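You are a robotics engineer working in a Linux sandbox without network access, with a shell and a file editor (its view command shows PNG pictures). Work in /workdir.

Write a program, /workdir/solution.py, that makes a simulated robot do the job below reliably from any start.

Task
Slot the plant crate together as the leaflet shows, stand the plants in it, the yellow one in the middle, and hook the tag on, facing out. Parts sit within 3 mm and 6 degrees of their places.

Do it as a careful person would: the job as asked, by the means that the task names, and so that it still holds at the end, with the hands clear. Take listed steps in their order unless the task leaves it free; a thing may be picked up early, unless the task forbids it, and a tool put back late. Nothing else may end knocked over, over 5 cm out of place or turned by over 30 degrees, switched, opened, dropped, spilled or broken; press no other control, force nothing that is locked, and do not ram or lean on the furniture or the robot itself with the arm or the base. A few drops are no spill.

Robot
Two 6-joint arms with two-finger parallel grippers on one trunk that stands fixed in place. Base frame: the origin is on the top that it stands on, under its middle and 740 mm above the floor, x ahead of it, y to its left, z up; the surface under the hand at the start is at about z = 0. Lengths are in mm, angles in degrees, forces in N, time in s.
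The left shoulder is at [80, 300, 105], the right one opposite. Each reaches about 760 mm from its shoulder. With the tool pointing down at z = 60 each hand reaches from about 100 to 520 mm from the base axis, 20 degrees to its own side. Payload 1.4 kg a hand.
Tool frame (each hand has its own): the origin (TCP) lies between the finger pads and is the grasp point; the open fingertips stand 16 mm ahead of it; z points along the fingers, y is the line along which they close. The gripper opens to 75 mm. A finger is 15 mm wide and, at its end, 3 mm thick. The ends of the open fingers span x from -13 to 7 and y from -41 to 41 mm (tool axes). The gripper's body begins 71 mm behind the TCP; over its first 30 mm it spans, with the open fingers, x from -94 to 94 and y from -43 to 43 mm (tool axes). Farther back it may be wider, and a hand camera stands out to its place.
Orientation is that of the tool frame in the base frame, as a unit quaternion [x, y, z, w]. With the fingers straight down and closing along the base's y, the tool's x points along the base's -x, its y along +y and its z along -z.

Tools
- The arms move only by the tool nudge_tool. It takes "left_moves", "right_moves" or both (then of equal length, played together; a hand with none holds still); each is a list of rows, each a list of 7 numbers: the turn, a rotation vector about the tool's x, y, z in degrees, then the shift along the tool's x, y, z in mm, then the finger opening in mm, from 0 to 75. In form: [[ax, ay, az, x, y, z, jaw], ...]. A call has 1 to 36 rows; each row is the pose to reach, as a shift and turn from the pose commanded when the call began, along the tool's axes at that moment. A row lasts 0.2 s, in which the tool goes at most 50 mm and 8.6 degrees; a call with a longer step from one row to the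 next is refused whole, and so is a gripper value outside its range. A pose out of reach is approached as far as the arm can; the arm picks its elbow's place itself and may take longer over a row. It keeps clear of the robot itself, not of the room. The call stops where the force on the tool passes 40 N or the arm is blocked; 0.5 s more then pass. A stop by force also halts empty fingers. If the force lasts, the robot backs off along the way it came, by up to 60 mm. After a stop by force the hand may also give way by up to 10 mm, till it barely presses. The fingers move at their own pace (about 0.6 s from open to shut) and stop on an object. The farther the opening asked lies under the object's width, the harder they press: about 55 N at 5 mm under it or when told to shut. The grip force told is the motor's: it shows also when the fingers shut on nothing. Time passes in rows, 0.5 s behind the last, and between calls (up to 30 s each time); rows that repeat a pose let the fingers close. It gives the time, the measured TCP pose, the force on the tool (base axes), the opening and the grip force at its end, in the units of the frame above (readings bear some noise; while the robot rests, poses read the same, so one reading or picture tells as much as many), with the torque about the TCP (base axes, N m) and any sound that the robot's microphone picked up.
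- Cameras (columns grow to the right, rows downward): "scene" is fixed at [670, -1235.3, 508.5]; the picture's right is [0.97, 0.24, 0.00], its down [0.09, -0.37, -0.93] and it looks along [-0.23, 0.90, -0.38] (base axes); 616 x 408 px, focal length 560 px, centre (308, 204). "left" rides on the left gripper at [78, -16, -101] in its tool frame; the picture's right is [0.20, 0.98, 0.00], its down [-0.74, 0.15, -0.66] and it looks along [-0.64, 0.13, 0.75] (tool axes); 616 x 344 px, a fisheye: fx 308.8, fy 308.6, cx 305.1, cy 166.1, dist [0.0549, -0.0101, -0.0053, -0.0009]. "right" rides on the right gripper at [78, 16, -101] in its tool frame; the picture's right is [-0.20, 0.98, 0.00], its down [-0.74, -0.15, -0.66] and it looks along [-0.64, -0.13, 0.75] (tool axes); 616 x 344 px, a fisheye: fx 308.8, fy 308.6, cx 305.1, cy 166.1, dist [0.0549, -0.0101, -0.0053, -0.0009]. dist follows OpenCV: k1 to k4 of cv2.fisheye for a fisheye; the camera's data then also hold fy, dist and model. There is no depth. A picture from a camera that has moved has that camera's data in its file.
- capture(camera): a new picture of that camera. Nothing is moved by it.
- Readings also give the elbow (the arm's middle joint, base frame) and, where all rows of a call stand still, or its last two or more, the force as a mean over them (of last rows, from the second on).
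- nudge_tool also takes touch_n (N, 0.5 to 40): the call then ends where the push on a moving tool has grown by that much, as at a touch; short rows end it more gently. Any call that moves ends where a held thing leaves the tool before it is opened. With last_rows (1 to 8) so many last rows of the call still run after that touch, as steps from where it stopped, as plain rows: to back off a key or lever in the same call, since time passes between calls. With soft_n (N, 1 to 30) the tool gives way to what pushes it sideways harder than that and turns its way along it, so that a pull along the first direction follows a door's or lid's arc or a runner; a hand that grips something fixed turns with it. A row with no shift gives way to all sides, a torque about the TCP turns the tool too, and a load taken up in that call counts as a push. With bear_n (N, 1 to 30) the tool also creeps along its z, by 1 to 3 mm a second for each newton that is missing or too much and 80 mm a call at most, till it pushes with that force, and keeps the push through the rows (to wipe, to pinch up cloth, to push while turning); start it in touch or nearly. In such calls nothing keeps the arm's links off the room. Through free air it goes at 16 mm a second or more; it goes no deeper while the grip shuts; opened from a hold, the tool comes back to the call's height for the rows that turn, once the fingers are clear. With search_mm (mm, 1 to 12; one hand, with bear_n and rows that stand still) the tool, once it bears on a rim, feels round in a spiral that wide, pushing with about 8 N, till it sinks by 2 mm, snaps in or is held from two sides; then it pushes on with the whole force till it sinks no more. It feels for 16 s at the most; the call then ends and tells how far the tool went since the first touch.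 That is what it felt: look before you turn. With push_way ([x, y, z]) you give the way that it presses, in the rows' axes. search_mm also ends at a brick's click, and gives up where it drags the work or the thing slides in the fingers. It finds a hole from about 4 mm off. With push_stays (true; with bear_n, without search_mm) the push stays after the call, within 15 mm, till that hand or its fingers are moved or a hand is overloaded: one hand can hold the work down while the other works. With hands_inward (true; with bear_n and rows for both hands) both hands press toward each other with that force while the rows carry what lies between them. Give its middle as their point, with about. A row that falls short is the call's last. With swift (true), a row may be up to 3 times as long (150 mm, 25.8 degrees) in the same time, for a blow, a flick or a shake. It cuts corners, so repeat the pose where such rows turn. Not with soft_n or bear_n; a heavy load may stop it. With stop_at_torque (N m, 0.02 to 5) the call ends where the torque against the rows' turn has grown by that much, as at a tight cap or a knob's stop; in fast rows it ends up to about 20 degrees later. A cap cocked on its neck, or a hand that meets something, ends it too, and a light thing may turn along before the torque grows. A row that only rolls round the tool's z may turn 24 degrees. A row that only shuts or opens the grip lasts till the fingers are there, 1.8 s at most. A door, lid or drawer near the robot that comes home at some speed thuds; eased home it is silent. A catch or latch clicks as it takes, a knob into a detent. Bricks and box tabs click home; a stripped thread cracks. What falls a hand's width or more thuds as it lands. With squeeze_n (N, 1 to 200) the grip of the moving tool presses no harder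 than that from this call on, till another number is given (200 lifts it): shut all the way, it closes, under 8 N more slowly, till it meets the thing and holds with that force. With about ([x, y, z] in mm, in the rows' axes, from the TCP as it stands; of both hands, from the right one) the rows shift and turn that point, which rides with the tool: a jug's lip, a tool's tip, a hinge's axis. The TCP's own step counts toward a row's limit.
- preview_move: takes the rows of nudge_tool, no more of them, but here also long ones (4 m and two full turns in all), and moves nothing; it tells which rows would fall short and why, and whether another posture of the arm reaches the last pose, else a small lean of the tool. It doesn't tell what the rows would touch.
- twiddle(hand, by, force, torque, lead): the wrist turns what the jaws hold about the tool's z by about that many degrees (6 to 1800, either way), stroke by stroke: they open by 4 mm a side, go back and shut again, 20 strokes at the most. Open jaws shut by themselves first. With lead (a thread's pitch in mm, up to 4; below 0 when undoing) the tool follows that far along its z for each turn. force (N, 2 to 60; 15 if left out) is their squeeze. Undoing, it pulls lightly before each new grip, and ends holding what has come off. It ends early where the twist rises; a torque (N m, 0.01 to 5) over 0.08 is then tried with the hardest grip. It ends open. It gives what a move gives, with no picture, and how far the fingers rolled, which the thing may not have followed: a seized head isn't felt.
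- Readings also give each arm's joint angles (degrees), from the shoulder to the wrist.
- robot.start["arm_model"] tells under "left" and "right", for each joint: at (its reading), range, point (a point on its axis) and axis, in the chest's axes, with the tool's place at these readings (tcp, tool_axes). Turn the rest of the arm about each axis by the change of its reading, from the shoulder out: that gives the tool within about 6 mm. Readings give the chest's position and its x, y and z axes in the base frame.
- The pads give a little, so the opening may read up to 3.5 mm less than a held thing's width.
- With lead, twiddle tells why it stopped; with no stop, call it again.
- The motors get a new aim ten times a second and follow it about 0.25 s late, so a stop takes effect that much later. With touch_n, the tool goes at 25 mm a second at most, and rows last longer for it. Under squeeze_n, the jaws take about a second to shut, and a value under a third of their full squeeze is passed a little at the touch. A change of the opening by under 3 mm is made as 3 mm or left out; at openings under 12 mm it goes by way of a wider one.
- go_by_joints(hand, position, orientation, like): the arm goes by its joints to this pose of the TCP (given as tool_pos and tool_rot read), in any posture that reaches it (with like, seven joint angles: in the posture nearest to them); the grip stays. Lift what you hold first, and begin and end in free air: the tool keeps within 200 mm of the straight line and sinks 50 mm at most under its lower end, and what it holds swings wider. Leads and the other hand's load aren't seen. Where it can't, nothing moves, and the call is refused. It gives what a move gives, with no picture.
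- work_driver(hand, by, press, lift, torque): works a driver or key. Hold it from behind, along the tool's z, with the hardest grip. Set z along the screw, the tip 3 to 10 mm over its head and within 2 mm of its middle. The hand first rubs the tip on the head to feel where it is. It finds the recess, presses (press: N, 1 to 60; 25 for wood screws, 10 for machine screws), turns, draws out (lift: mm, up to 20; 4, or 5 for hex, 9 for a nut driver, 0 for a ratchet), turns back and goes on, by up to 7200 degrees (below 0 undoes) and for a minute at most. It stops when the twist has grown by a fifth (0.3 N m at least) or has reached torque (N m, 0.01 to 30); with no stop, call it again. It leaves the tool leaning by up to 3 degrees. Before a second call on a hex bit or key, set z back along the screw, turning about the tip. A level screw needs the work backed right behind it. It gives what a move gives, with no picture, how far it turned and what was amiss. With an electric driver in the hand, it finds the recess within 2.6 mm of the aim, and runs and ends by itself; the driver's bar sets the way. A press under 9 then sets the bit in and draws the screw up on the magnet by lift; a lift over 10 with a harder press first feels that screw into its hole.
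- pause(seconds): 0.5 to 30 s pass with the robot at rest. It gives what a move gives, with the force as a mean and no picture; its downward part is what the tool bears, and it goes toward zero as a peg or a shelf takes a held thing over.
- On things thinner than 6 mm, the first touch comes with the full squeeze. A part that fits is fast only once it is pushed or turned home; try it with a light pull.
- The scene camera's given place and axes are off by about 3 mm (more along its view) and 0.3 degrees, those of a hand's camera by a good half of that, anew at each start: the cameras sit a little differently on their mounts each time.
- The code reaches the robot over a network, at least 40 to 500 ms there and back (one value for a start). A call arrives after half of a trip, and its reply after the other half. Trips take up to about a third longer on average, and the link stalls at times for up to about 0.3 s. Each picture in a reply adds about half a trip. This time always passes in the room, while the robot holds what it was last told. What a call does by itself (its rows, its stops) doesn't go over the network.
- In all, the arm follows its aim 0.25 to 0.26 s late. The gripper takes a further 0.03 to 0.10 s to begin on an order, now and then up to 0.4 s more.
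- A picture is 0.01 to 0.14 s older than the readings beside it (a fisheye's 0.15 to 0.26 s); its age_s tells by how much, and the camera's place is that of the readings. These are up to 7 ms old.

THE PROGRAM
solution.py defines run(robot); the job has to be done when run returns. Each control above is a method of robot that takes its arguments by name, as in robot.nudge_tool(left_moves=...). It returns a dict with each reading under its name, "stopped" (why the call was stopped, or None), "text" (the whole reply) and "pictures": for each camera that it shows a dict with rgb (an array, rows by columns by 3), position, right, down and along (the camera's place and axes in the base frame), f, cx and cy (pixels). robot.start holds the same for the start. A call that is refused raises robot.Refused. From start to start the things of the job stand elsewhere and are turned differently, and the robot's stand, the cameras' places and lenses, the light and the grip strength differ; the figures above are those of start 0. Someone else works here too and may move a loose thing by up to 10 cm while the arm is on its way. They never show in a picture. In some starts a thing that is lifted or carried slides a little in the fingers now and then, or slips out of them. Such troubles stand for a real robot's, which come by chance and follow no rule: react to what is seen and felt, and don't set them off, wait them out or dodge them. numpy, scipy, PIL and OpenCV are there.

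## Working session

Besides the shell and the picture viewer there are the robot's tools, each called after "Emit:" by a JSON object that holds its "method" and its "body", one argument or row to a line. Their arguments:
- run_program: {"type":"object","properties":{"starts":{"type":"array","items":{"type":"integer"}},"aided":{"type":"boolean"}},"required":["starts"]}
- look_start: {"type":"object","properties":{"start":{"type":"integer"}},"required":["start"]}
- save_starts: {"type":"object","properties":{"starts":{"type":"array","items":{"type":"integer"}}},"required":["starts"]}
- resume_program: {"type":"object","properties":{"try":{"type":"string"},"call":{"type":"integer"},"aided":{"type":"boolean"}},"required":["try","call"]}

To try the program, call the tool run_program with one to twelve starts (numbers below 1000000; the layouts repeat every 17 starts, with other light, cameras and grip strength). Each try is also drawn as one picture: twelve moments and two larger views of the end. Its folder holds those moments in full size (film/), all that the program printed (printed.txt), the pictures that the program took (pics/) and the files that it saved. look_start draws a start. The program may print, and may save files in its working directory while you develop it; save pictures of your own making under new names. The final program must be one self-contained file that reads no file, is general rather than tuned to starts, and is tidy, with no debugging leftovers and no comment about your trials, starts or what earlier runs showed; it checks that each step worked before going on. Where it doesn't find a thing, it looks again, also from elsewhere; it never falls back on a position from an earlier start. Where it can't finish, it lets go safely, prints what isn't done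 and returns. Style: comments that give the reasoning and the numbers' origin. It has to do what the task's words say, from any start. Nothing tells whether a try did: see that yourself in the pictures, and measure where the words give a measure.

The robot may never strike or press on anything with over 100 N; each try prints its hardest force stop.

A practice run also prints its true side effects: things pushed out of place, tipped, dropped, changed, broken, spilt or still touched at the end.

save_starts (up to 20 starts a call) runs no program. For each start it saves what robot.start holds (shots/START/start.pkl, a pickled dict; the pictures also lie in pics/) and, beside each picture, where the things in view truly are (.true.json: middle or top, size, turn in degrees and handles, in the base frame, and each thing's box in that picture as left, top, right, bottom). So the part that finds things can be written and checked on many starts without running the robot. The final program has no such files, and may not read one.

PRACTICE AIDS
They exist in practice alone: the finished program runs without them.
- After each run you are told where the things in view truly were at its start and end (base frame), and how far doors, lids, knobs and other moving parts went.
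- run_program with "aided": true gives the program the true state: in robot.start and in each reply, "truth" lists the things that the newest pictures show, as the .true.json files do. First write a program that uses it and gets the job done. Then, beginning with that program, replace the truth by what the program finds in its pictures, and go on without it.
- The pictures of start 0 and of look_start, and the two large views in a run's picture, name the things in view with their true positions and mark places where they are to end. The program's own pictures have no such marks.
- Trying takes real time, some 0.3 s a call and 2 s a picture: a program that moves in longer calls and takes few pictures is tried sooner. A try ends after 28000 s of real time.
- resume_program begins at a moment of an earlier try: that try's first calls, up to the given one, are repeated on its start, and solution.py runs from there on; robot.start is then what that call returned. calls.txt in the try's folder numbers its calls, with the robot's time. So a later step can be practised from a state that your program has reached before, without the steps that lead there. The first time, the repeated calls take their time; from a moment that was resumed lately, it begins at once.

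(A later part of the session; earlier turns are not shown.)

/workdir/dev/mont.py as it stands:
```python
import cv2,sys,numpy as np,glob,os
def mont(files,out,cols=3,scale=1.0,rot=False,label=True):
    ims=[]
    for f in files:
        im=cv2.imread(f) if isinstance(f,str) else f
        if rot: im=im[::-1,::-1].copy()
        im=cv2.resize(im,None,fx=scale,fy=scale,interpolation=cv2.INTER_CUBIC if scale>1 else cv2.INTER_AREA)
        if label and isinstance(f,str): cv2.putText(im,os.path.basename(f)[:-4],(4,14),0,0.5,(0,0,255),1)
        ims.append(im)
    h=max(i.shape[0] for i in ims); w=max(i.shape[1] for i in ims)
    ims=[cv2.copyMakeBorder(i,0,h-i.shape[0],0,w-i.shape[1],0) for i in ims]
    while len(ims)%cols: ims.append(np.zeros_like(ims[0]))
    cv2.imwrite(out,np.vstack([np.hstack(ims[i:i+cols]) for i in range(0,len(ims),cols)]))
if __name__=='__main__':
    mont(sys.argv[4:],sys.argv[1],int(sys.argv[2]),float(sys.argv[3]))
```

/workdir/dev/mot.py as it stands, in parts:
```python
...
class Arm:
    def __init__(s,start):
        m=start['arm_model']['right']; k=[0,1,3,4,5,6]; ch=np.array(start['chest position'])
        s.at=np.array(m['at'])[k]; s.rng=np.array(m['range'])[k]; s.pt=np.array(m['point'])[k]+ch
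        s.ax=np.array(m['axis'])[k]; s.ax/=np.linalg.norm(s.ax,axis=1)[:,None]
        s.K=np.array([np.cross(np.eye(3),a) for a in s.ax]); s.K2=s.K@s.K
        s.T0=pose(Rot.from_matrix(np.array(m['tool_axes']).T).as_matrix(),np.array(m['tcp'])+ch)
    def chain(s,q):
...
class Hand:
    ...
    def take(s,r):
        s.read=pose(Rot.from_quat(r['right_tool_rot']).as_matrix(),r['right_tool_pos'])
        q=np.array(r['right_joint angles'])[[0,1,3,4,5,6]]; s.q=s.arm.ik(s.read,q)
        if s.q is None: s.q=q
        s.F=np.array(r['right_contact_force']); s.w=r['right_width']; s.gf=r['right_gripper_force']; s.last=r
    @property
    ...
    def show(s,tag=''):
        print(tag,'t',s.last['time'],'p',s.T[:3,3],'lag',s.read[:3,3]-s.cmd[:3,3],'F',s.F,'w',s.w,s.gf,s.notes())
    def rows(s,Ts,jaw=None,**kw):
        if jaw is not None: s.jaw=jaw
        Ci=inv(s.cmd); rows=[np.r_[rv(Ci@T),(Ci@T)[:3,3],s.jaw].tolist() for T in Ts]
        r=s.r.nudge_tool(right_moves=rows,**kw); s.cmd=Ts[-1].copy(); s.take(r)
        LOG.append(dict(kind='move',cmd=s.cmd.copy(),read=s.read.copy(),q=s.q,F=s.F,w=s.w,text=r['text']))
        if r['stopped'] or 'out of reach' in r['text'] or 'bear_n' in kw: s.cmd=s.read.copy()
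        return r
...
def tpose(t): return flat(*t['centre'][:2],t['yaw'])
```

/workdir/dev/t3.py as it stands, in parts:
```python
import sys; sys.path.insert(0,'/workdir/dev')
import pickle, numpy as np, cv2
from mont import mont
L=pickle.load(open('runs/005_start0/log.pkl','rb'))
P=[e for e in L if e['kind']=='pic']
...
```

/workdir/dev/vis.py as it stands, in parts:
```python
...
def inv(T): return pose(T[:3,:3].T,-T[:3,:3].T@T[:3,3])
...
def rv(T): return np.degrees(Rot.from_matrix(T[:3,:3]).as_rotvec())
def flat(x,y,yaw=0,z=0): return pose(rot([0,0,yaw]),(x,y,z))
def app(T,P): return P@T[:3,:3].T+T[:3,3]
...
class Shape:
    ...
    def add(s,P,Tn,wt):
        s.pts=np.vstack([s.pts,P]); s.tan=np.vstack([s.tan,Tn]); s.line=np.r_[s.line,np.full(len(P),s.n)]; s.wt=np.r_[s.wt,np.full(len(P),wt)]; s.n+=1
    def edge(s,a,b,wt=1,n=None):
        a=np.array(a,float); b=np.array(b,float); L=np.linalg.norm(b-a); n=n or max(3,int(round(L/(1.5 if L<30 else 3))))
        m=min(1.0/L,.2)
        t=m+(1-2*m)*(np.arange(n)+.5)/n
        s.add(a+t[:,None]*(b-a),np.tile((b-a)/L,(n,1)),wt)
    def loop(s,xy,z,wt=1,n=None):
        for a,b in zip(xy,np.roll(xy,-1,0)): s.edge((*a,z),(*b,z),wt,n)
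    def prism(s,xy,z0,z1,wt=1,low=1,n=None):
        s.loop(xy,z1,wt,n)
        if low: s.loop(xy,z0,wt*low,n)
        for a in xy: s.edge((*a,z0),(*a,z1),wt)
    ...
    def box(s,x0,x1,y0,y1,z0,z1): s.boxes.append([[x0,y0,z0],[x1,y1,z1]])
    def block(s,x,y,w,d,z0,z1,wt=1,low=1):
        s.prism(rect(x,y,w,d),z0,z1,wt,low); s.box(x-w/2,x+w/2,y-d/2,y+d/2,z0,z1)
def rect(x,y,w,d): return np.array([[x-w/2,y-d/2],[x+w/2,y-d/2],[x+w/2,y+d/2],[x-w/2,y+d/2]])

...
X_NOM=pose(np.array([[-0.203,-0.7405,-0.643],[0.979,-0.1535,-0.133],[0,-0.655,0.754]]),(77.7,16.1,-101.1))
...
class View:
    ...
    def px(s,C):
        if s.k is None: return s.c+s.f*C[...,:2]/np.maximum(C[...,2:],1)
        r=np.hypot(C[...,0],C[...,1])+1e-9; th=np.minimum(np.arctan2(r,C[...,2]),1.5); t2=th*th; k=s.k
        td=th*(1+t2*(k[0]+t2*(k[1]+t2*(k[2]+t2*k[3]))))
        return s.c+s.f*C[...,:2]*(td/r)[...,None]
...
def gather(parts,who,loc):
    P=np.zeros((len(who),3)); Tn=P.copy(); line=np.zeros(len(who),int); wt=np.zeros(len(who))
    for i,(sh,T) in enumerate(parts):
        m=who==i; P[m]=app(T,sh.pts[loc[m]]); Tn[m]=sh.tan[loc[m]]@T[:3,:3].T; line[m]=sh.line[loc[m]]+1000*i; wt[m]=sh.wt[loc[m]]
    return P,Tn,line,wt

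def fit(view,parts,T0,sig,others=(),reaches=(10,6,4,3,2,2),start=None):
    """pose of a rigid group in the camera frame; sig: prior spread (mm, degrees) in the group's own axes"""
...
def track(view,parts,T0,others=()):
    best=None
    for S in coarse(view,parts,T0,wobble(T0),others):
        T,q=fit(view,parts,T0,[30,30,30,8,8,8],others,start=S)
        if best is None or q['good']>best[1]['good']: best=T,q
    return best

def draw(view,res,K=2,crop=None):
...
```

View /workdir/v/a.png

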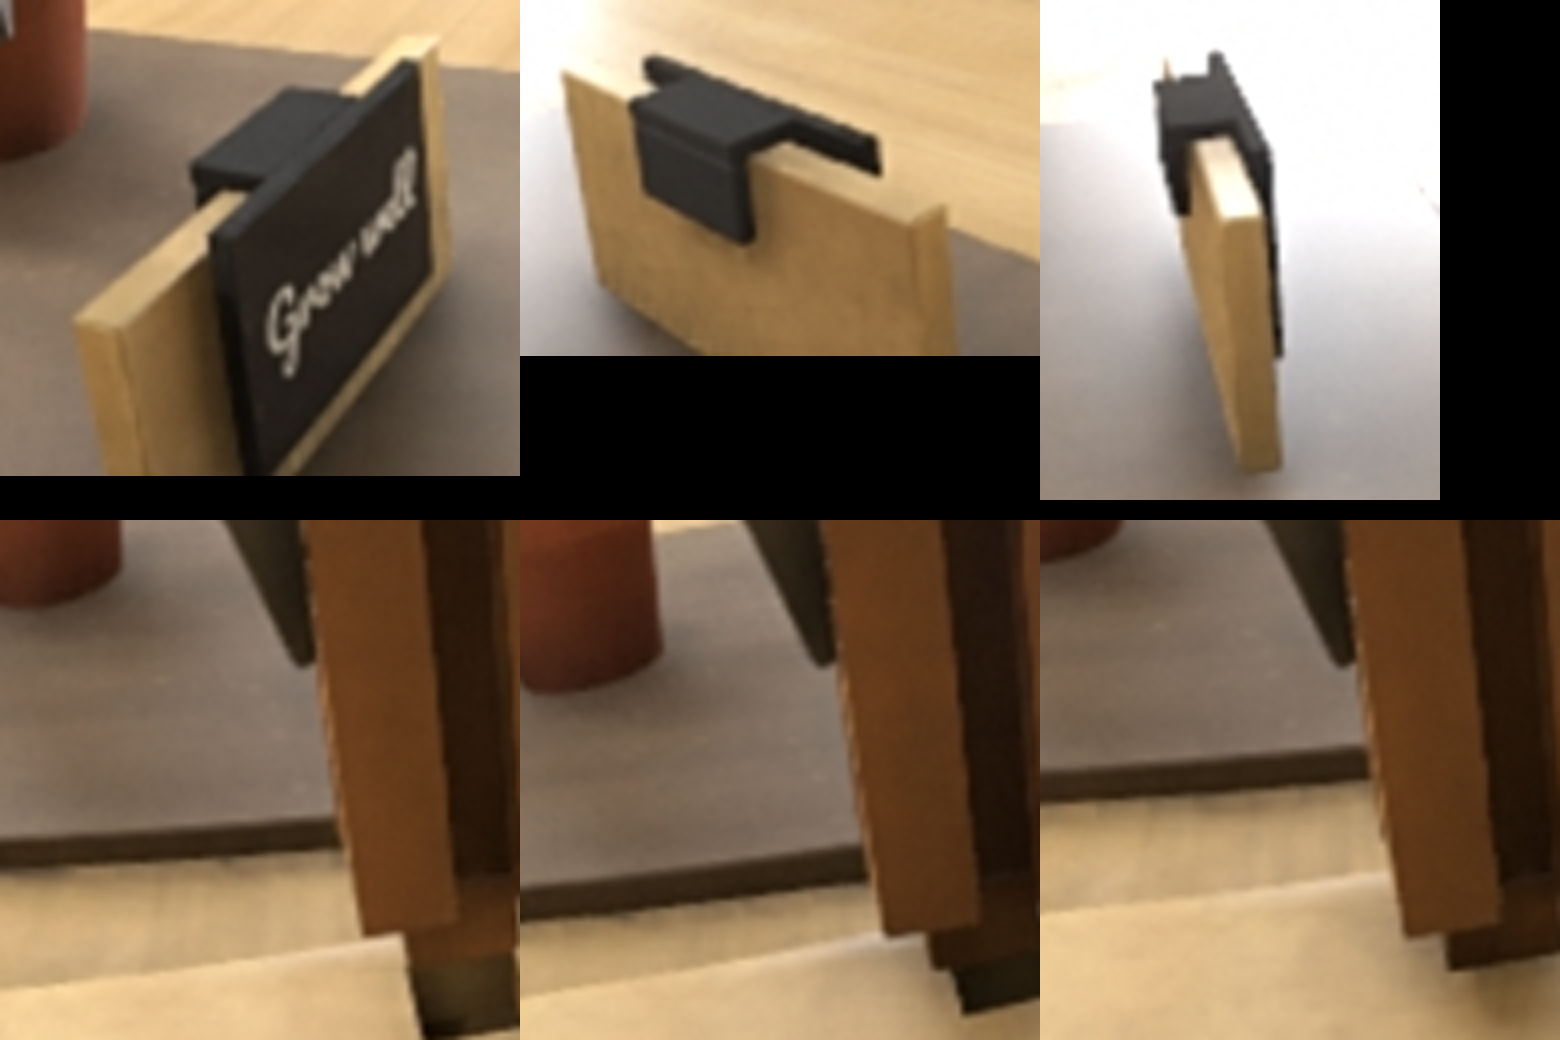

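```bash
cd /workdir; cat > dev/t4.py <<'E'
import sys; sys.path.insert(0,'/workdir/dev')
from vis import *; import pickle,time; from mont import mont
np.set_printoptions(precision=2,suppress=True,linewidth=200)
def pot_shape(d,dist=200):
    s=Shape()   # camera on the -x side
    def arc(r,z,a0,a1,n):
        a=np.radians(np.linspace(a0,a1,n)); s.add(np.c_[r*np.cos(a),r*np.sin(a),0*a+z],np.c_[-np.sin(a),np.cos(a),0*a],1)
    arc(d['r0'],0,115,245,20); arc(d['r2'],d['z1'],105,255,20); arc(d['r3'],d['z2'],60,300,30)
    for k in(-1,1):
        for (ra,za,rb,zb,n) in((d['r0'],0,d['r1'],d['z1']-4,20),(d['r2'],d['z1'],d['r3'],d['z2'],6)):
            c=-(ra+rb)/2/dist; sn=np.sqrt(1-c*c); s.edge((ra*c,k*ra*sn,za),(rb*c,k*rb*sn,zb),1,n)
    s.box(-12,12,-17,17,2,48); s.box(-15,15,-20,20,52,90)
    return s
def tray(d,cam):
    s=Shape(); s.block(0,0,240,300,0,8,.5,.5); s.prism(rect(0,d['sy'],d['sl'],d['st']),8,d['sz'],n=12); s.box(-d['sl']/2,d['sl']/2,d['sy']-d['st']/2,d['sy']+d['st']/2,8,d['sz'])
    t=Shape(); h=d['hw']/2; a=d['pt']
    t.loop(np.array([(-25,-7),(25,-7),(25,-7+a),(h,-7+a),(h,7),(-h,7),(-h,-7+a),(-25,-7+a)]),3,1,8)
    t.loop(rect(0,-7+a/2,50,a),-31,1,8); t.loop(rect(0,7-a/2,2*h,a),-d['leg'],1,8)
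    for p in rect(0,-7+a/2,50,a): t.edge((*p,-31),(*p,3))
    for p in rect(0,7-a/2,2*h,a): t.edge((*p,-d['leg']),(*p,3),1,8)
    t.box(-25,25,-7,-7+a,-31,3); t.box(-h,h,-7,7,0,3); t.box(-h,h,7-a,7,-d['leg'],3)
    out=[(s,np.eye(4)),(t,flat(0,d['ty'],0,d['tz']))]
    for x,y in((-60,-10),(60,10),(-10,90)):
        v=np.array([x,y])-cam[:2]; out.append((pot_shape(d,np.linalg.norm(v)),flat(x,y,np.degrees(np.arctan2(v[1],v[0])),8)))
    return out
L=pickle.load(open('runs/005_start0/log.pkl','rb')); ps=[l for l in L if l['kind']=='pic'][:6]
d=dict(r0=19,r1=24,r2=26,r3=26.5,z1=40,z2=50,sy=-100,sl=80,st=6,sz=48,hw=24,pt=3,leg=12,ty=-100,tz=48)
W=flat(652,-511,-46); vs=[View(l['pic'],l['w']) for l in ps]
Ts=[]
for v in vs:
    T0=inv(v.T)@W; T=track(v,tray(d,inv(T0)[:3,3]),T0)[0]; Ts.append(T)
keys=list(d)
for reach in ((6,4),(4,3),(4,3),(3,2),(3,2),(2,2),(2,2),(2,2)):
    H=np.eye(len(keys))*.2; g=np.zeros(len(keys)); res=[]
    for i,v in enumerate(vs):
        cam=inv(Ts[i])[:3,3]; parts=tray(d,cam)
        Ts[i],q=fit(v,parts,Ts[i],[30]*3+[8]*3,reaches=reach); T=Ts[i]; res.append(q)
        dp=[]
        for k in keys:
            for eps in(.003,-.003):
                e=dict(d); e[k]+=eps; p2=tray(e,cam)
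                if all(len(a[0].pts)==len(b[0].pts) for a,b in zip(parts,p2)): break
            dp.append((p2,eps))
        Lp=gather(parts,q['who'],q['loc'])[0]; P=app(T,Lp); u=v.px(P); n=q['nrm']; r=((q['aim']-u)*n).sum(1)
        G=np.stack([((v.px(P+T[:3,a]*.1)-u)*n).sum(1)*10 for a in range(3)],1); J=np.c_[G,np.cross(Lp,G)*np.pi/180]
        K=np.stack([((gather(p2,q['who'],q['loc'])[0]-Lp)*G).sum(1)/eps for p2,eps in dp],1)
        w=np.clip((q['st']-1)/5,0,1)/(1+(r/(.4*reach[0]))**2)**2
        A=(J*w[:,None]).T@J+np.eye(6)*1e-3; K2=K-J@np.linalg.solve(A,(J*w[:,None]).T@K)
        H+=(K2*w[:,None]).T@K2; g+=(K2*w[:,None]).T@r
    for k,a in zip(keys,np.linalg.solve(H,g)): d[k]+=a
print({k:(round(float(d[k]),2),round(float(s),2)) for k,s in zip(keys,np.sqrt(np.diag(np.linalg.inv(H))))}, np.array([q['good'] for q in res]))
mont([draw(v,[q],3)[::-1,::-1][450:,:1400] for v,q in zip(vs[1:4],res[1:4])],'v/a.png',1)
E
python3 dev/t4.py
```

```text
{'r0': (18.87, 0.08), 'r1': (23.99, 0.08), 'r2': (26.56, 0.14), 'r3': (26.54, 0.09), 'z1': (38.03, 0.15), 'z2': (50.05, 0.11), 'sy': (-100.38, 0.08), 'sl': (79.41, 0.26), 'st': (5.6, 0.13), 'sz': (47.86, 0.11), 'hw': (23.35, 0.28), 'pt': (2.85, 0.1), 'leg': (11.41, 0.15), 'ty': (-100.14, 0.09), 'tz': (47.9, 0.1)} [0.86 0.89 0.84 0.91 0.76 0.88]
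```

View /workdir/v/a.png

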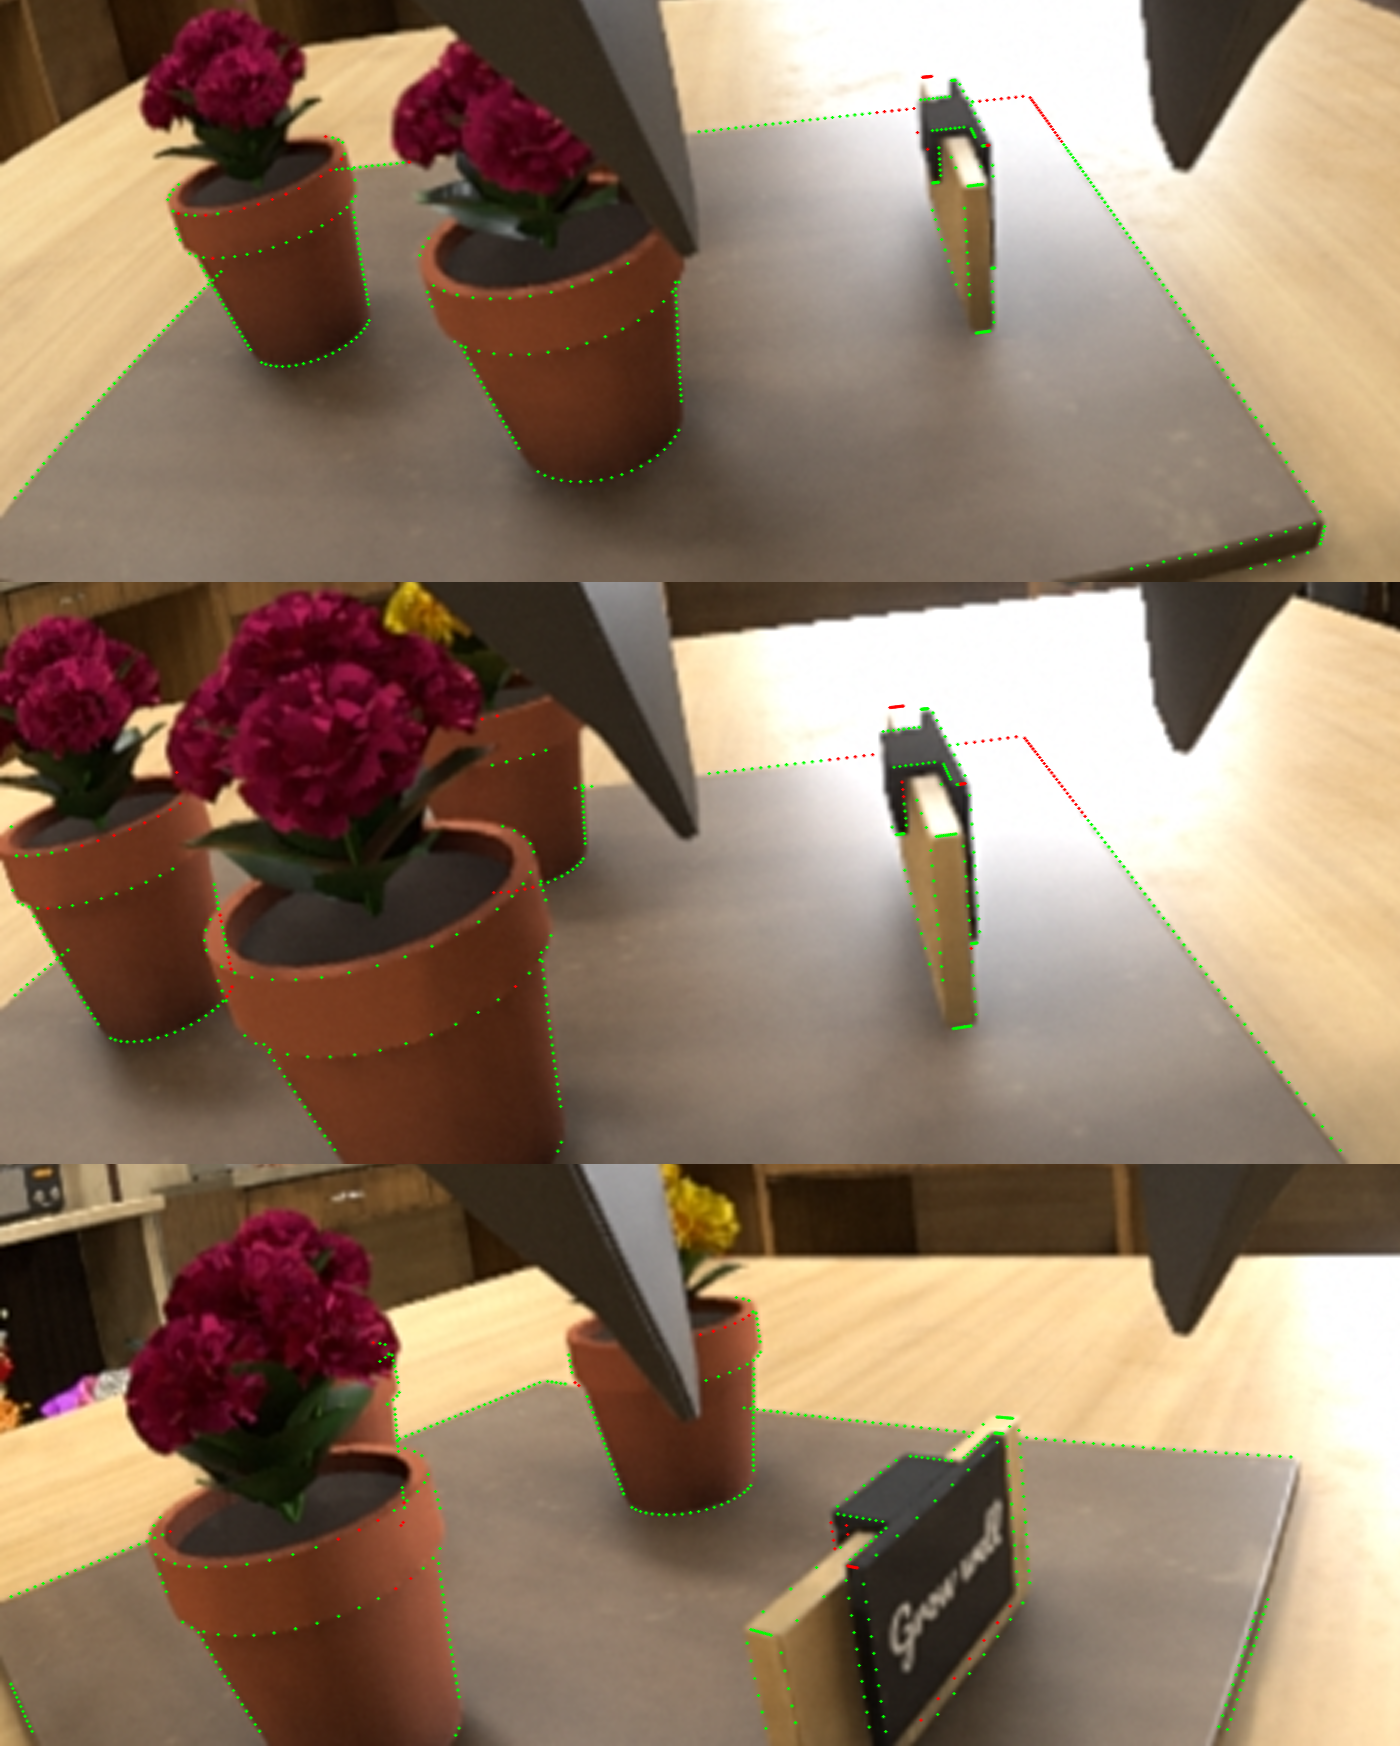

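```bash
cd /workdir; python3 dev/mont.py v/a.png 4 0.62 $(for i in 1 2 4 5 6 8 9 10 11 13 14 16; do ls shots/$i/pics/*scene.png; done); cat > dev/t3.py <<'E'
import sys; sys.path.insert(0,'/workdir/dev')
from mot import *; import json,glob
from scipy.spatial import ConvexHull
for i in range(17):
    s=pickle.load(open(f'shots/{i}/start.pkl','rb')); th={}
    for f in glob.glob(f'shots/{i}/pics/*.true.json'):
        for t in json.load(open(f))['things']: th[(t['name'],tuple(t['centre']))]=t
    th=list(th.values()); g=lambda n:[t for t in th if n in t['name']]
    A=Arm(s); X=inv(A.T0)@View(s['pictures']['right']).T
    def cor(t): return app(tpose(t),np.c_[rect(0,0,*t['size'][:2]),np.zeros(4)])[:,:2]
    a=np.linspace(0,6.28,40); P=[np.c_[60+400*np.cos(a),-300+400*np.sin(a)]]+[cor(t) for t in th if 'leaflet' not in t['name']]
    h=ConvexHull(np.vstack(P)).equations
    d=np.nan
    if g('leaflet'):
        c=cor(g('leaflet')[0]); pts=np.vstack([np.linspace(c[k],c[(k+1)%4],30) for k in range(4)]); d=(pts@h[:,:2].T+h[:,2]).max(1).min()
    print(i,'X',X[:3,3],rv(inv(X_NOM)@X),'chest',s['chest position'],'leaflet gap %.0f'%d,'pots r',[int(np.hypot(t['centre'][0]-60,t['centre'][1]+300)) for t in g('dianthus')+g('tag')])
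E
python3 dev/t3.py
```

```text
0 X [  76.9   16.4 -101.1] [-0.   0.1  0. ] chest [-0.1, -0.0, 105.1] leaflet gap 36 pots r [570, 686, 665, 589]
1 X [  78.4   15.6 -101.3] [-0.1 -0.  -0. ] chest [0.2, -0.0, 105.1] leaflet gap 31 pots r [562, 683, 643, 603]
2 X [  77.5   17.1 -101. ] [-0.1 -0.  -0. ] chest [0.0, -0.2, 105.1] leaflet gap 30 pots r [570, 691, 650, 612]
3 X [  77.1   15.5 -101.2] [-0.1 -0.1  0.1] chest [-0.2, 0.1, 105.0] leaflet gap 31 pots r [562, 681, 651, 592]
4 X [  77.8   15.4 -100.9] [-0.1  0.1 -0.1] chest [-0.1, 0.1, 104.9] leaflet gap 12 pots r [548, 666, 639, 576]
5 X [  77.    15.6 -101.3] [-0.1  0.1  0. ] chest [0.0, -0.0, 104.9] leaflet gap 44 pots r [571, 675, 678, 563]
6 X [  78.3   16.2 -101.3] [-0.  -0.  -0.1] chest [0.0, 0.3, 105.0] leaflet gap 59 pots r [571, 691, 626, 640]
7 X [  77.8   15.7 -101. ] [-0.1 -0.1 -0. ] chest [-0.1, -0.2, 105.0] leaflet gap -1 pots r [581, 701, 664, 619]
8 X [  77.1   15.8 -101.3] [-0.   0.1 -0. ] chest [0.0, 0.1, 104.9] leaflet gap 33 pots r [570, 677, 674, 568]
9 X [  78.1   16.4 -100.9] [-0.1 -0.   0. ] chest [0.1, 0.0, 105.1] leaflet gap 30 pots r [573, 694, 650, 619]
10 X [  77.9   15.6 -101.1] [-0.  -0.1 -0. ] chest [0.1, -0.1, 105.0] leaflet gap 35 pots r [581, 696, 677, 597]
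11 X [  78.    16.8 -101.3] [-0.1  0.1  0.1] chest [-0.1, -0.1, 104.9] leaflet gap 43 pots r [578, 684, 683, 573]
12 X [  76.9   16.  -101. ] [-0.  -0.1  0.1] chest [0.0, -0.0, 105.0] leaflet gap 27 pots r [568, 687, 657, 598]
13 X [  76.8   16.2 -101.1] [-0.   0.   0.1] chest [-0.1, 0.1, 105.0] leaflet gap 15 pots r [546, 641, 655, 523]
14 X [  77.9   16.8 -101.2] [-0.1 -0.  -0. ] chest [0.1, -0.1, 104.9] leaflet gap 70 pots r [573, 689, 669, 591]
15 X [  77.6   15.4 -101.2] [-0.1  0.  -0.1] chest [-0.1, -0.0, 105.0] leaflet gap 40 pots r [590, 698, 694, 588]
16 X [  77.9   15.7 -101.1] [-0.   0.1  0.1] chest [0.0, -0.1, 105.1] leaflet gap 46 pots r [548, 670, 630, 589]
```

View /workdir/v/a.png

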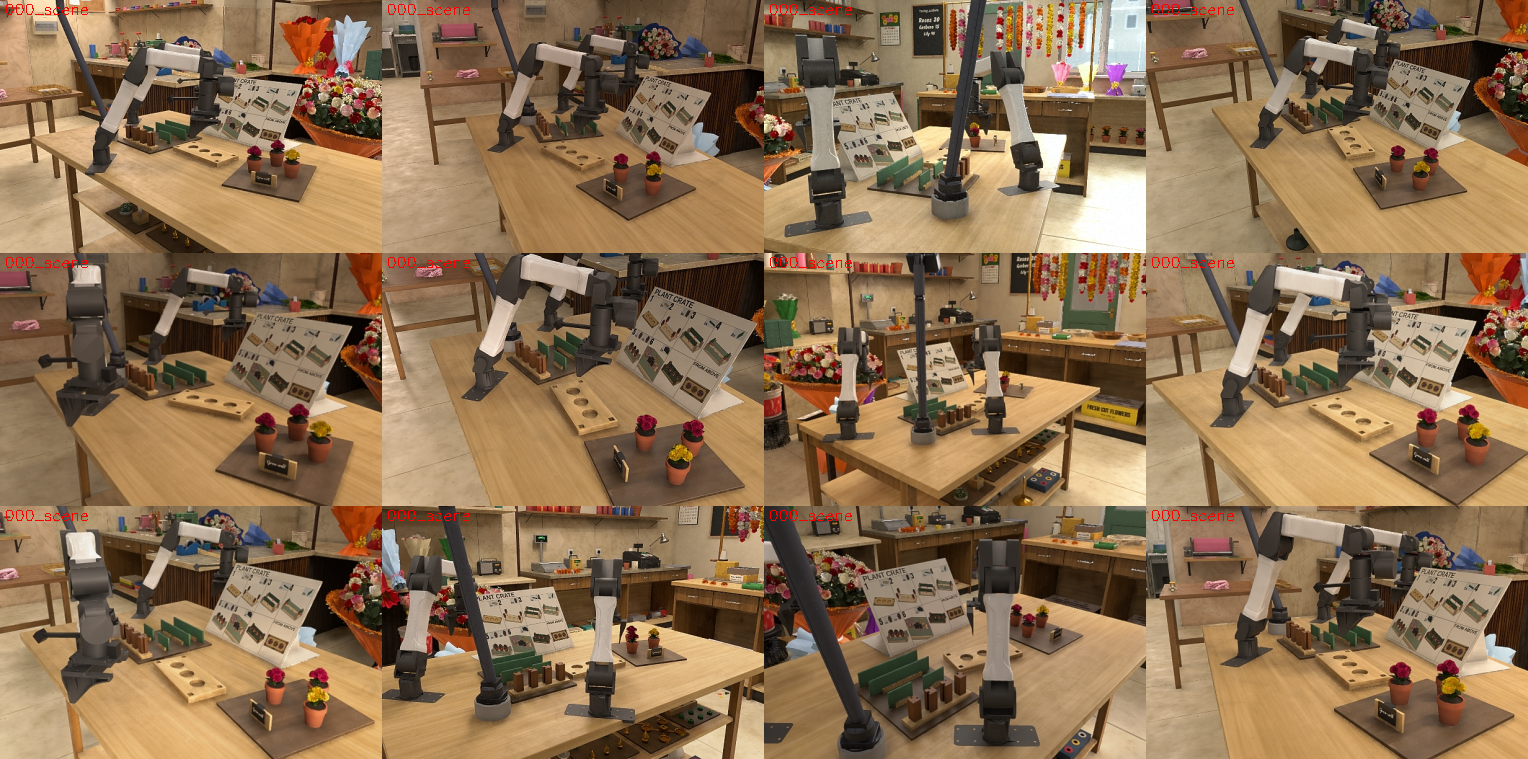

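```bash
mkdir -p /workdir/src; cd /workdir/src; cat > a_shapes.py <<'E'
"""Slot the plant crate together, stand the plants in it and hook the tag on.

The right arm does all of it; the left one stays where it is, clear of the leaflet.
The joint readings are degrees off while the joinery has 0.75 mm of play, so every
fit is made by the hand camera: outlines of the kit's parts are matched to the
picture, and a Kalman filter keeps the arm's errors, the places of the things and
the seat of the held part in the fingers.  Lengths are in mm, angles in degrees.
"""
import itertools
from dataclasses import dataclass

import cv2
import numpy as np
from scipy.optimize import least_squares
from scipy.spatial import ConvexHull, cKDTree
from scipy.spatial.transform import Rotation


class Retry(Exception):
    """The step at hand has to be planned anew."""


class GiveUp(Exception):
    """The job cannot be finished."""


# ---------------------------------------------------------------- poses (4 x 4)

inv = np.linalg.inv
norm = np.linalg.norm
UP = np.array([0., 0., 1.])


def pose(rotation=np.eye(3), position=(0, 0, 0)):
    position = np.asarray(position, float)
    T = np.zeros(np.broadcast_shapes(rotation.shape[:-2], position.shape[:-1]) + (4, 4))
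    T[..., :3, :3], T[..., :3, 3], T[..., 3, 3] = rotation, position, 1
    return T


def turn(vector):
    vector = np.asarray(vector, float)
    matrices = Rotation.from_rotvec(vector.reshape(-1, 3), degrees=True).as_matrix()
    return matrices.reshape(vector.shape + (3,))


def turn_of(T):
    vectors = Rotation.from_matrix(T[..., :3, :3].reshape(-1, 3, 3)).as_rotvec(degrees=True)
    return vectors.reshape(T.shape[:-2] + (3,))


def twist(v):
    """Pose from a shift and a rotation vector."""
    return pose(turn(v[..., 3:]), v[..., :3])


def untwist(T):
    return np.concatenate([T[..., :3, 3], turn_of(T)], -1)


def flat(x=0., y=0., yaw=0., z=0.):
    return pose(turn([0, 0, yaw]), (x, y, z))


def yaw_of(T):
    return np.degrees(np.arctan2(T[1, 0], T[0, 0]))


def shifted(T, shift):
    return pose(position=shift) @ T


def backed(T, distance):
    """The tool pose drawn back along its fingers."""
    return T @ flat(z=-distance)


def aim(position, heading, tilt):
    """Tool pose that closes level, its fingers tilted from straight down toward the heading."""
    return pose(turn([0, 0, heading]) @ turn([0, -tilt, 0]) @ np.diag([-1., 1, -1]), position)


def apply(T, points):
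    return np.asarray(points) @ np.swapaxes(T[..., :3, :3], -1, -2) + T[..., None, :3, 3]


def unit(v):
    return v / (norm(v, axis=-1, keepdims=True) + 1e-12)


# ---------------------------------------------------------------- the kit
# All sizes were measured on the kit with the hand camera.

class Shape:
    """Edge samples to match in pictures, boxes that hide edges, and solids to keep clear of."""

    def __init__(self, is_round=False):
        self.points, self.tangents = np.zeros((0, 3)), np.zeros((0, 3))
        self.line, self.weight = np.zeros(0, int), np.zeros(0)
        self.boxes, self.solids, self.is_round = [], [], is_round

    def add(self, points, tangents, weight=1.):
        self.points = np.vstack([self.points, points])
        self.tangents = np.vstack([self.tangents, tangents])
        self.line = np.r_[self.line, np.full(len(points), self.line.max(initial=0) + 1)]
        self.weight = np.r_[self.weight, np.full(len(points), weight)]

    def edge(self, a, b, weight=1., count=None):
        a, b = np.array(a, float), np.array(b, float)
        length = norm(b - a)
        count = count or max(3, round(length / (1.5 if length < 30 else 3)))
        end = min(1 / length, .2)  # corners are blurred in the picture
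        along = end + (1 - 2 * end) * (np.arange(count) + .5) / count
        self.add(a + along[:, None] * (b - a), np.tile(unit(b - a), (count, 1)), weight)

    def loop(self, corners, z, weight=1., count=None):
        for a, b in zip(corners, np.roll(corners, -1, 0)):
            self.edge((*a, z), (*b, z), weight, count)

    def prism(self, corners, low, high, weight=1., count=None):
        self.loop(corners, low, weight, count)
        self.loop(corners, high, weight, count)
        for corner in corners:
            self.edge((*corner, low), (*corner, high), weight)

    def arc(self, x, z, radius, first=0, last=354, count=60):
        a = np.radians(np.linspace(first, last, count))
        self.add(np.c_[x + radius * np.cos(a), radius * np.sin(a), np.full(count, z)],
                 np.c_[-np.sin(a), np.cos(a), np.zeros(count)])

    def box(self, x0, x1, y0, y1, z0, z1):
        self.boxes.append([[x0, y0, z0], [x1, y1, z1]])

    def solid(self, x, y, length, width, low, high, radius=0.):
        self.solids.append([x, y, (low + high) / 2, length / 2, width / 2, (high - low) / 2, radius])

    def block(self, x, y, length, width, low, high, weight=1.):
        self.prism(rectangle(x, y, length, width), low, high, weight)
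        self.box(x - length / 2, x + length / 2, y - width / 2, y + width / 2, low, high)
        self.solid(x, y, length, width, low, high)

    def skin(self):
        """Points (x, y, z, radius) that stand for the shape while it is carried."""
        x, y, z, dx, dy, dz, radius = self.solids[0]
        if self.is_round:
            plan = [(radius * np.cos(a), radius * np.sin(a)) for a in np.arange(8) * np.pi / 4]
        else:
            plan = itertools.product(np.linspace(-dx, dx, 2 + int(dx / 15)), (-dy, dy))
        return np.array([(x + a, y + b, z + c, 0) for a, b in plan for c in (-dz, 0, dz)])


def rectangle(x, y, length, width):
    return np.array([(-1, -1), (1, -1), (1, 1), (-1, 1)]) * (length / 2, width / 2) + (x, y)


FLOOR_TOP, BOARD_TOP = 20., 8.
MORTISES = [(112, 45, 180), (112, -45, 90), (-112, 45, -90), (-112, -45, 0)]  # x, y, post's yaw
POT_HOLES, POT_HOLE_BOTTOM = (66, 0, -66), 8.
POST_HEIGHT, TENON, SLAT_HEIGHT = 58., 11., 50.
GROOVE_OFFSET = -2.5  # of a groove's middle from the post's, toward the outside of the crate
TAG_ON_STAND = flat(0, -100, 0, 48)


def floor_shape():
    s = Shape()
    s.block(0, 0, 252, 118, 0, FLOOR_TOP, .3)  # rounded and pale like the table: counts less
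    for x, y, _ in MORTISES:
        s.loop(rectangle(x, y, 14.5, 14.5), FLOOR_TOP, count=8)
    for x in POT_HOLES:
        s.arc(x, FLOOR_TOP, 22)
    return s


def post_shape():
    """Origin in the middle of the shoulder; the grooves, 7.5 wide and 6 deep, open to +x and +y."""
    s = Shape()
    h, e, a, b = 11.9, 5.9, GROOVE_OFFSET - 3.75, GROOVE_OFFSET + 3.75
    s.prism(np.array([(-h, -h), (h, -h), (h, a), (e, a), (e, b), (h, b),
                      (h, h), (b, h), (b, e), (a, e), (a, h), (-h, h)]), 0, POST_HEIGHT, count=6)
    for plan in (-h, h, -h, a), (-h, a, -h, h), (-h, e, -h, e), (b, h, b, h):
        s.box(*plan, 0, POST_HEIGHT)
    s.loop(rectangle(0, 0, 13, 13), -TENON, count=8)
    for corner in rectangle(0, 0, 13, 13):
        s.edge((*corner, -TENON), (*corner, 0))
    s.box(-6.5, 6.5, -6.5, 6.5, -TENON, 1)
    s.solid(0, 0, 24, 24, -TENON, POST_HEIGHT)
    return s


def slat_shape(length):
    """Origin in the middle of the lower edge."""
    s = Shape()
    s.block(0, 0, length, 6, 0, SLAT_HEIGHT)
    return s


def pot_shape():
    """Origin under the pot; the outline is the one seen from -x."""
    s = Shape(is_round=True)
    s.arc(0, 0, 19, 115, 245, 20)
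    s.arc(0, 38, 26.5, 105, 255, 20)
    s.arc(0, 50, 26.5, 60, 300, 30)
    for side in (-.2, .98), (-.2, -.98):
        s.edge((*np.multiply(side, 19), 0), (*np.multiply(side, 24), 34), count=20)
        s.edge((*np.multiply(side, 26.5), 38), (*np.multiply(side, 26.5), 50), count=6)
    s.box(-3, 12, -17.5, 17.5, 1, 50)
    s.box(-3, 12, -22, 22, 28, 50)
    s.box(-15, 15, -22, 22, 55, 90)  # the flowers
    s.solid(0, 0, 0, 0, 0, 91, 26.5)
    return s


def tag_shape():
    """Origin under the middle of the hook's bridge; the writing faces -y."""
    s = Shape()
    s.loop(np.array([(-25, -7), (25, -7), (25, -4), (12, -4),
                     (12, 7), (-12, 7), (-12, -4), (-25, -4)]), 3, count=8)
    for y, width, low in (-5.5, 50, -31), (5.5, 24, -12):  # the plate and the hook's leg
        s.loop(rectangle(0, y, width, 3), low, count=8)
        for corner in rectangle(0, y, width, 3):
            s.edge((*corner, low), (*corner, 3))
        s.box(-width / 2, width / 2, y - 1.5, y + 1.5, low, 3)
    s.box(-12, 12, -7, 7, 0, 3)
    s.solid(0, 0, 50, 14, -31, 3)
    return s


POST_SOCKETS = [flat(x, -110, yaw, 20) for x, yaw in ((-78, 0), (-26, 90), (26, 90), (78, 0))]
LONG_HOLDERS = [flat(0, y, 0, BOARD_TOP) for y in (60, 120)]
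END_HOLDERS = [flat(x, -20, 0, BOARD_TOP) for x in (-58, 58)]


def rack_shape():
    """The board that holds the timber."""
    s = Shape()
    s.block(0, 0, 240, 300, 0, BOARD_TOP, .4)
    s.block(0, -110, 210, 40, BOARD_TOP, 20, .5)
    for holders, length in (LONG_HOLDERS, 140), (END_HOLDERS, 50):
        for holder, side in itertools.product(holders, (-7.6, 7.6)):
            s.block(holder[0, 3], holder[1, 3] + side, length, 8.2, BOARD_TOP, 19.5, .3)
    return s


def tray_shape():
    """The board that holds the plants, with the tag's stand."""
    s = Shape()
    s.block(0, 0, 240, 300, 0, BOARD_TOP, .4)
    s.block(*TAG_ON_STAND[:2, 3], 80, 6, BOARD_TOP, TAG_ON_STAND[2, 3])
    return s


@dataclass(eq=False)
class Kind:
    """How one kind of part is taken and fitted."""
    name: str
    shape: Shape
    width: float       # between the fingers
    opening: float     # of the fingers on the way in
    release: float     # of the fingers when letting go
    squeeze: float     # N
    grasps: list       # (tool pose on the part, cost)
    yaws: tuple        # turns that leave the part looking the same
    run_in: float      # the fingers are clear of the part this far back along the tool
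    lift: float        # the part is free of its holder this far up
    entry: float       # the part meets the rim of its seat this far above home
    foot: float        # height on the part of the face that meets the rim
    play: tuple        # at the rim: along x, along y, and half the length that has to go in
    doubt: tuple       # how far the camera may misjudge x, y and yaw


def grasps(x, z, headings, tilts, best):
    """The camera sees most of the work at the best tilt, so others cost a little."""
    return [(aim((x, 0, z), h, t), abs(t - best) / 10) for h in headings for t in tilts]


POST = Kind('post', post_shape(), 24, 44, 38, 200,
            grasps(0, 44, (0, 90, 180, 270), range(5, 50, 5), 15), (0,),
            45, 25, TENON, -TENON, (.75, .75, 0), (.6, .3, 0))
LONG = Kind('long slat', slat_shape(210), 6, 30, 22, 200,
            grasps(-62, 42, (0,), range(5, 40, 5), 15), (0, 180),
            40, 25, POST_HEIGHT, 0, (.9, .75, 105), (.6, .3, .2))
END = Kind('end slat', slat_shape(76), 6, 30, 20, 200,
           grasps(0, 42, (0,), range(5, 55, 5), 15), (0, 180),
           40, 25, POST_HEIGHT, 0, (.9, .75, 38), (.7, .3, .3))
# A plant is taken by the band under its rim, and gently.
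POT = Kind('plant', pot_shape(), 53, 75, 62, 10,
           [(aim((0, 0, 52 - t / 8), 0, t), abs(t - 20) / 10) for t in range(10, 70, 5)],
           tuple(range(0, 360, 15)), 70, 25, 12, 0, (2.5, 2.5, 0), (1, 1, 0))
TAG = Kind('tag', tag_shape(), 14, 34, 22, 15,
           grasps(-3, 0, (0, 180), range(20, 60, 5), 25), (0,),
           35, 45, 12, -12, (6, 1, 12), (0, .5, .5))


class Piece:
    """A shape and its pose on the thing that bears it."""

    def __init__(self, shape, at=np.eye(4), kind=None):
        self.shape, self.at, self.kind = shape, at, kind


class Thing:
    """Pieces that stand level and move together; slot is their place in the filter's state."""

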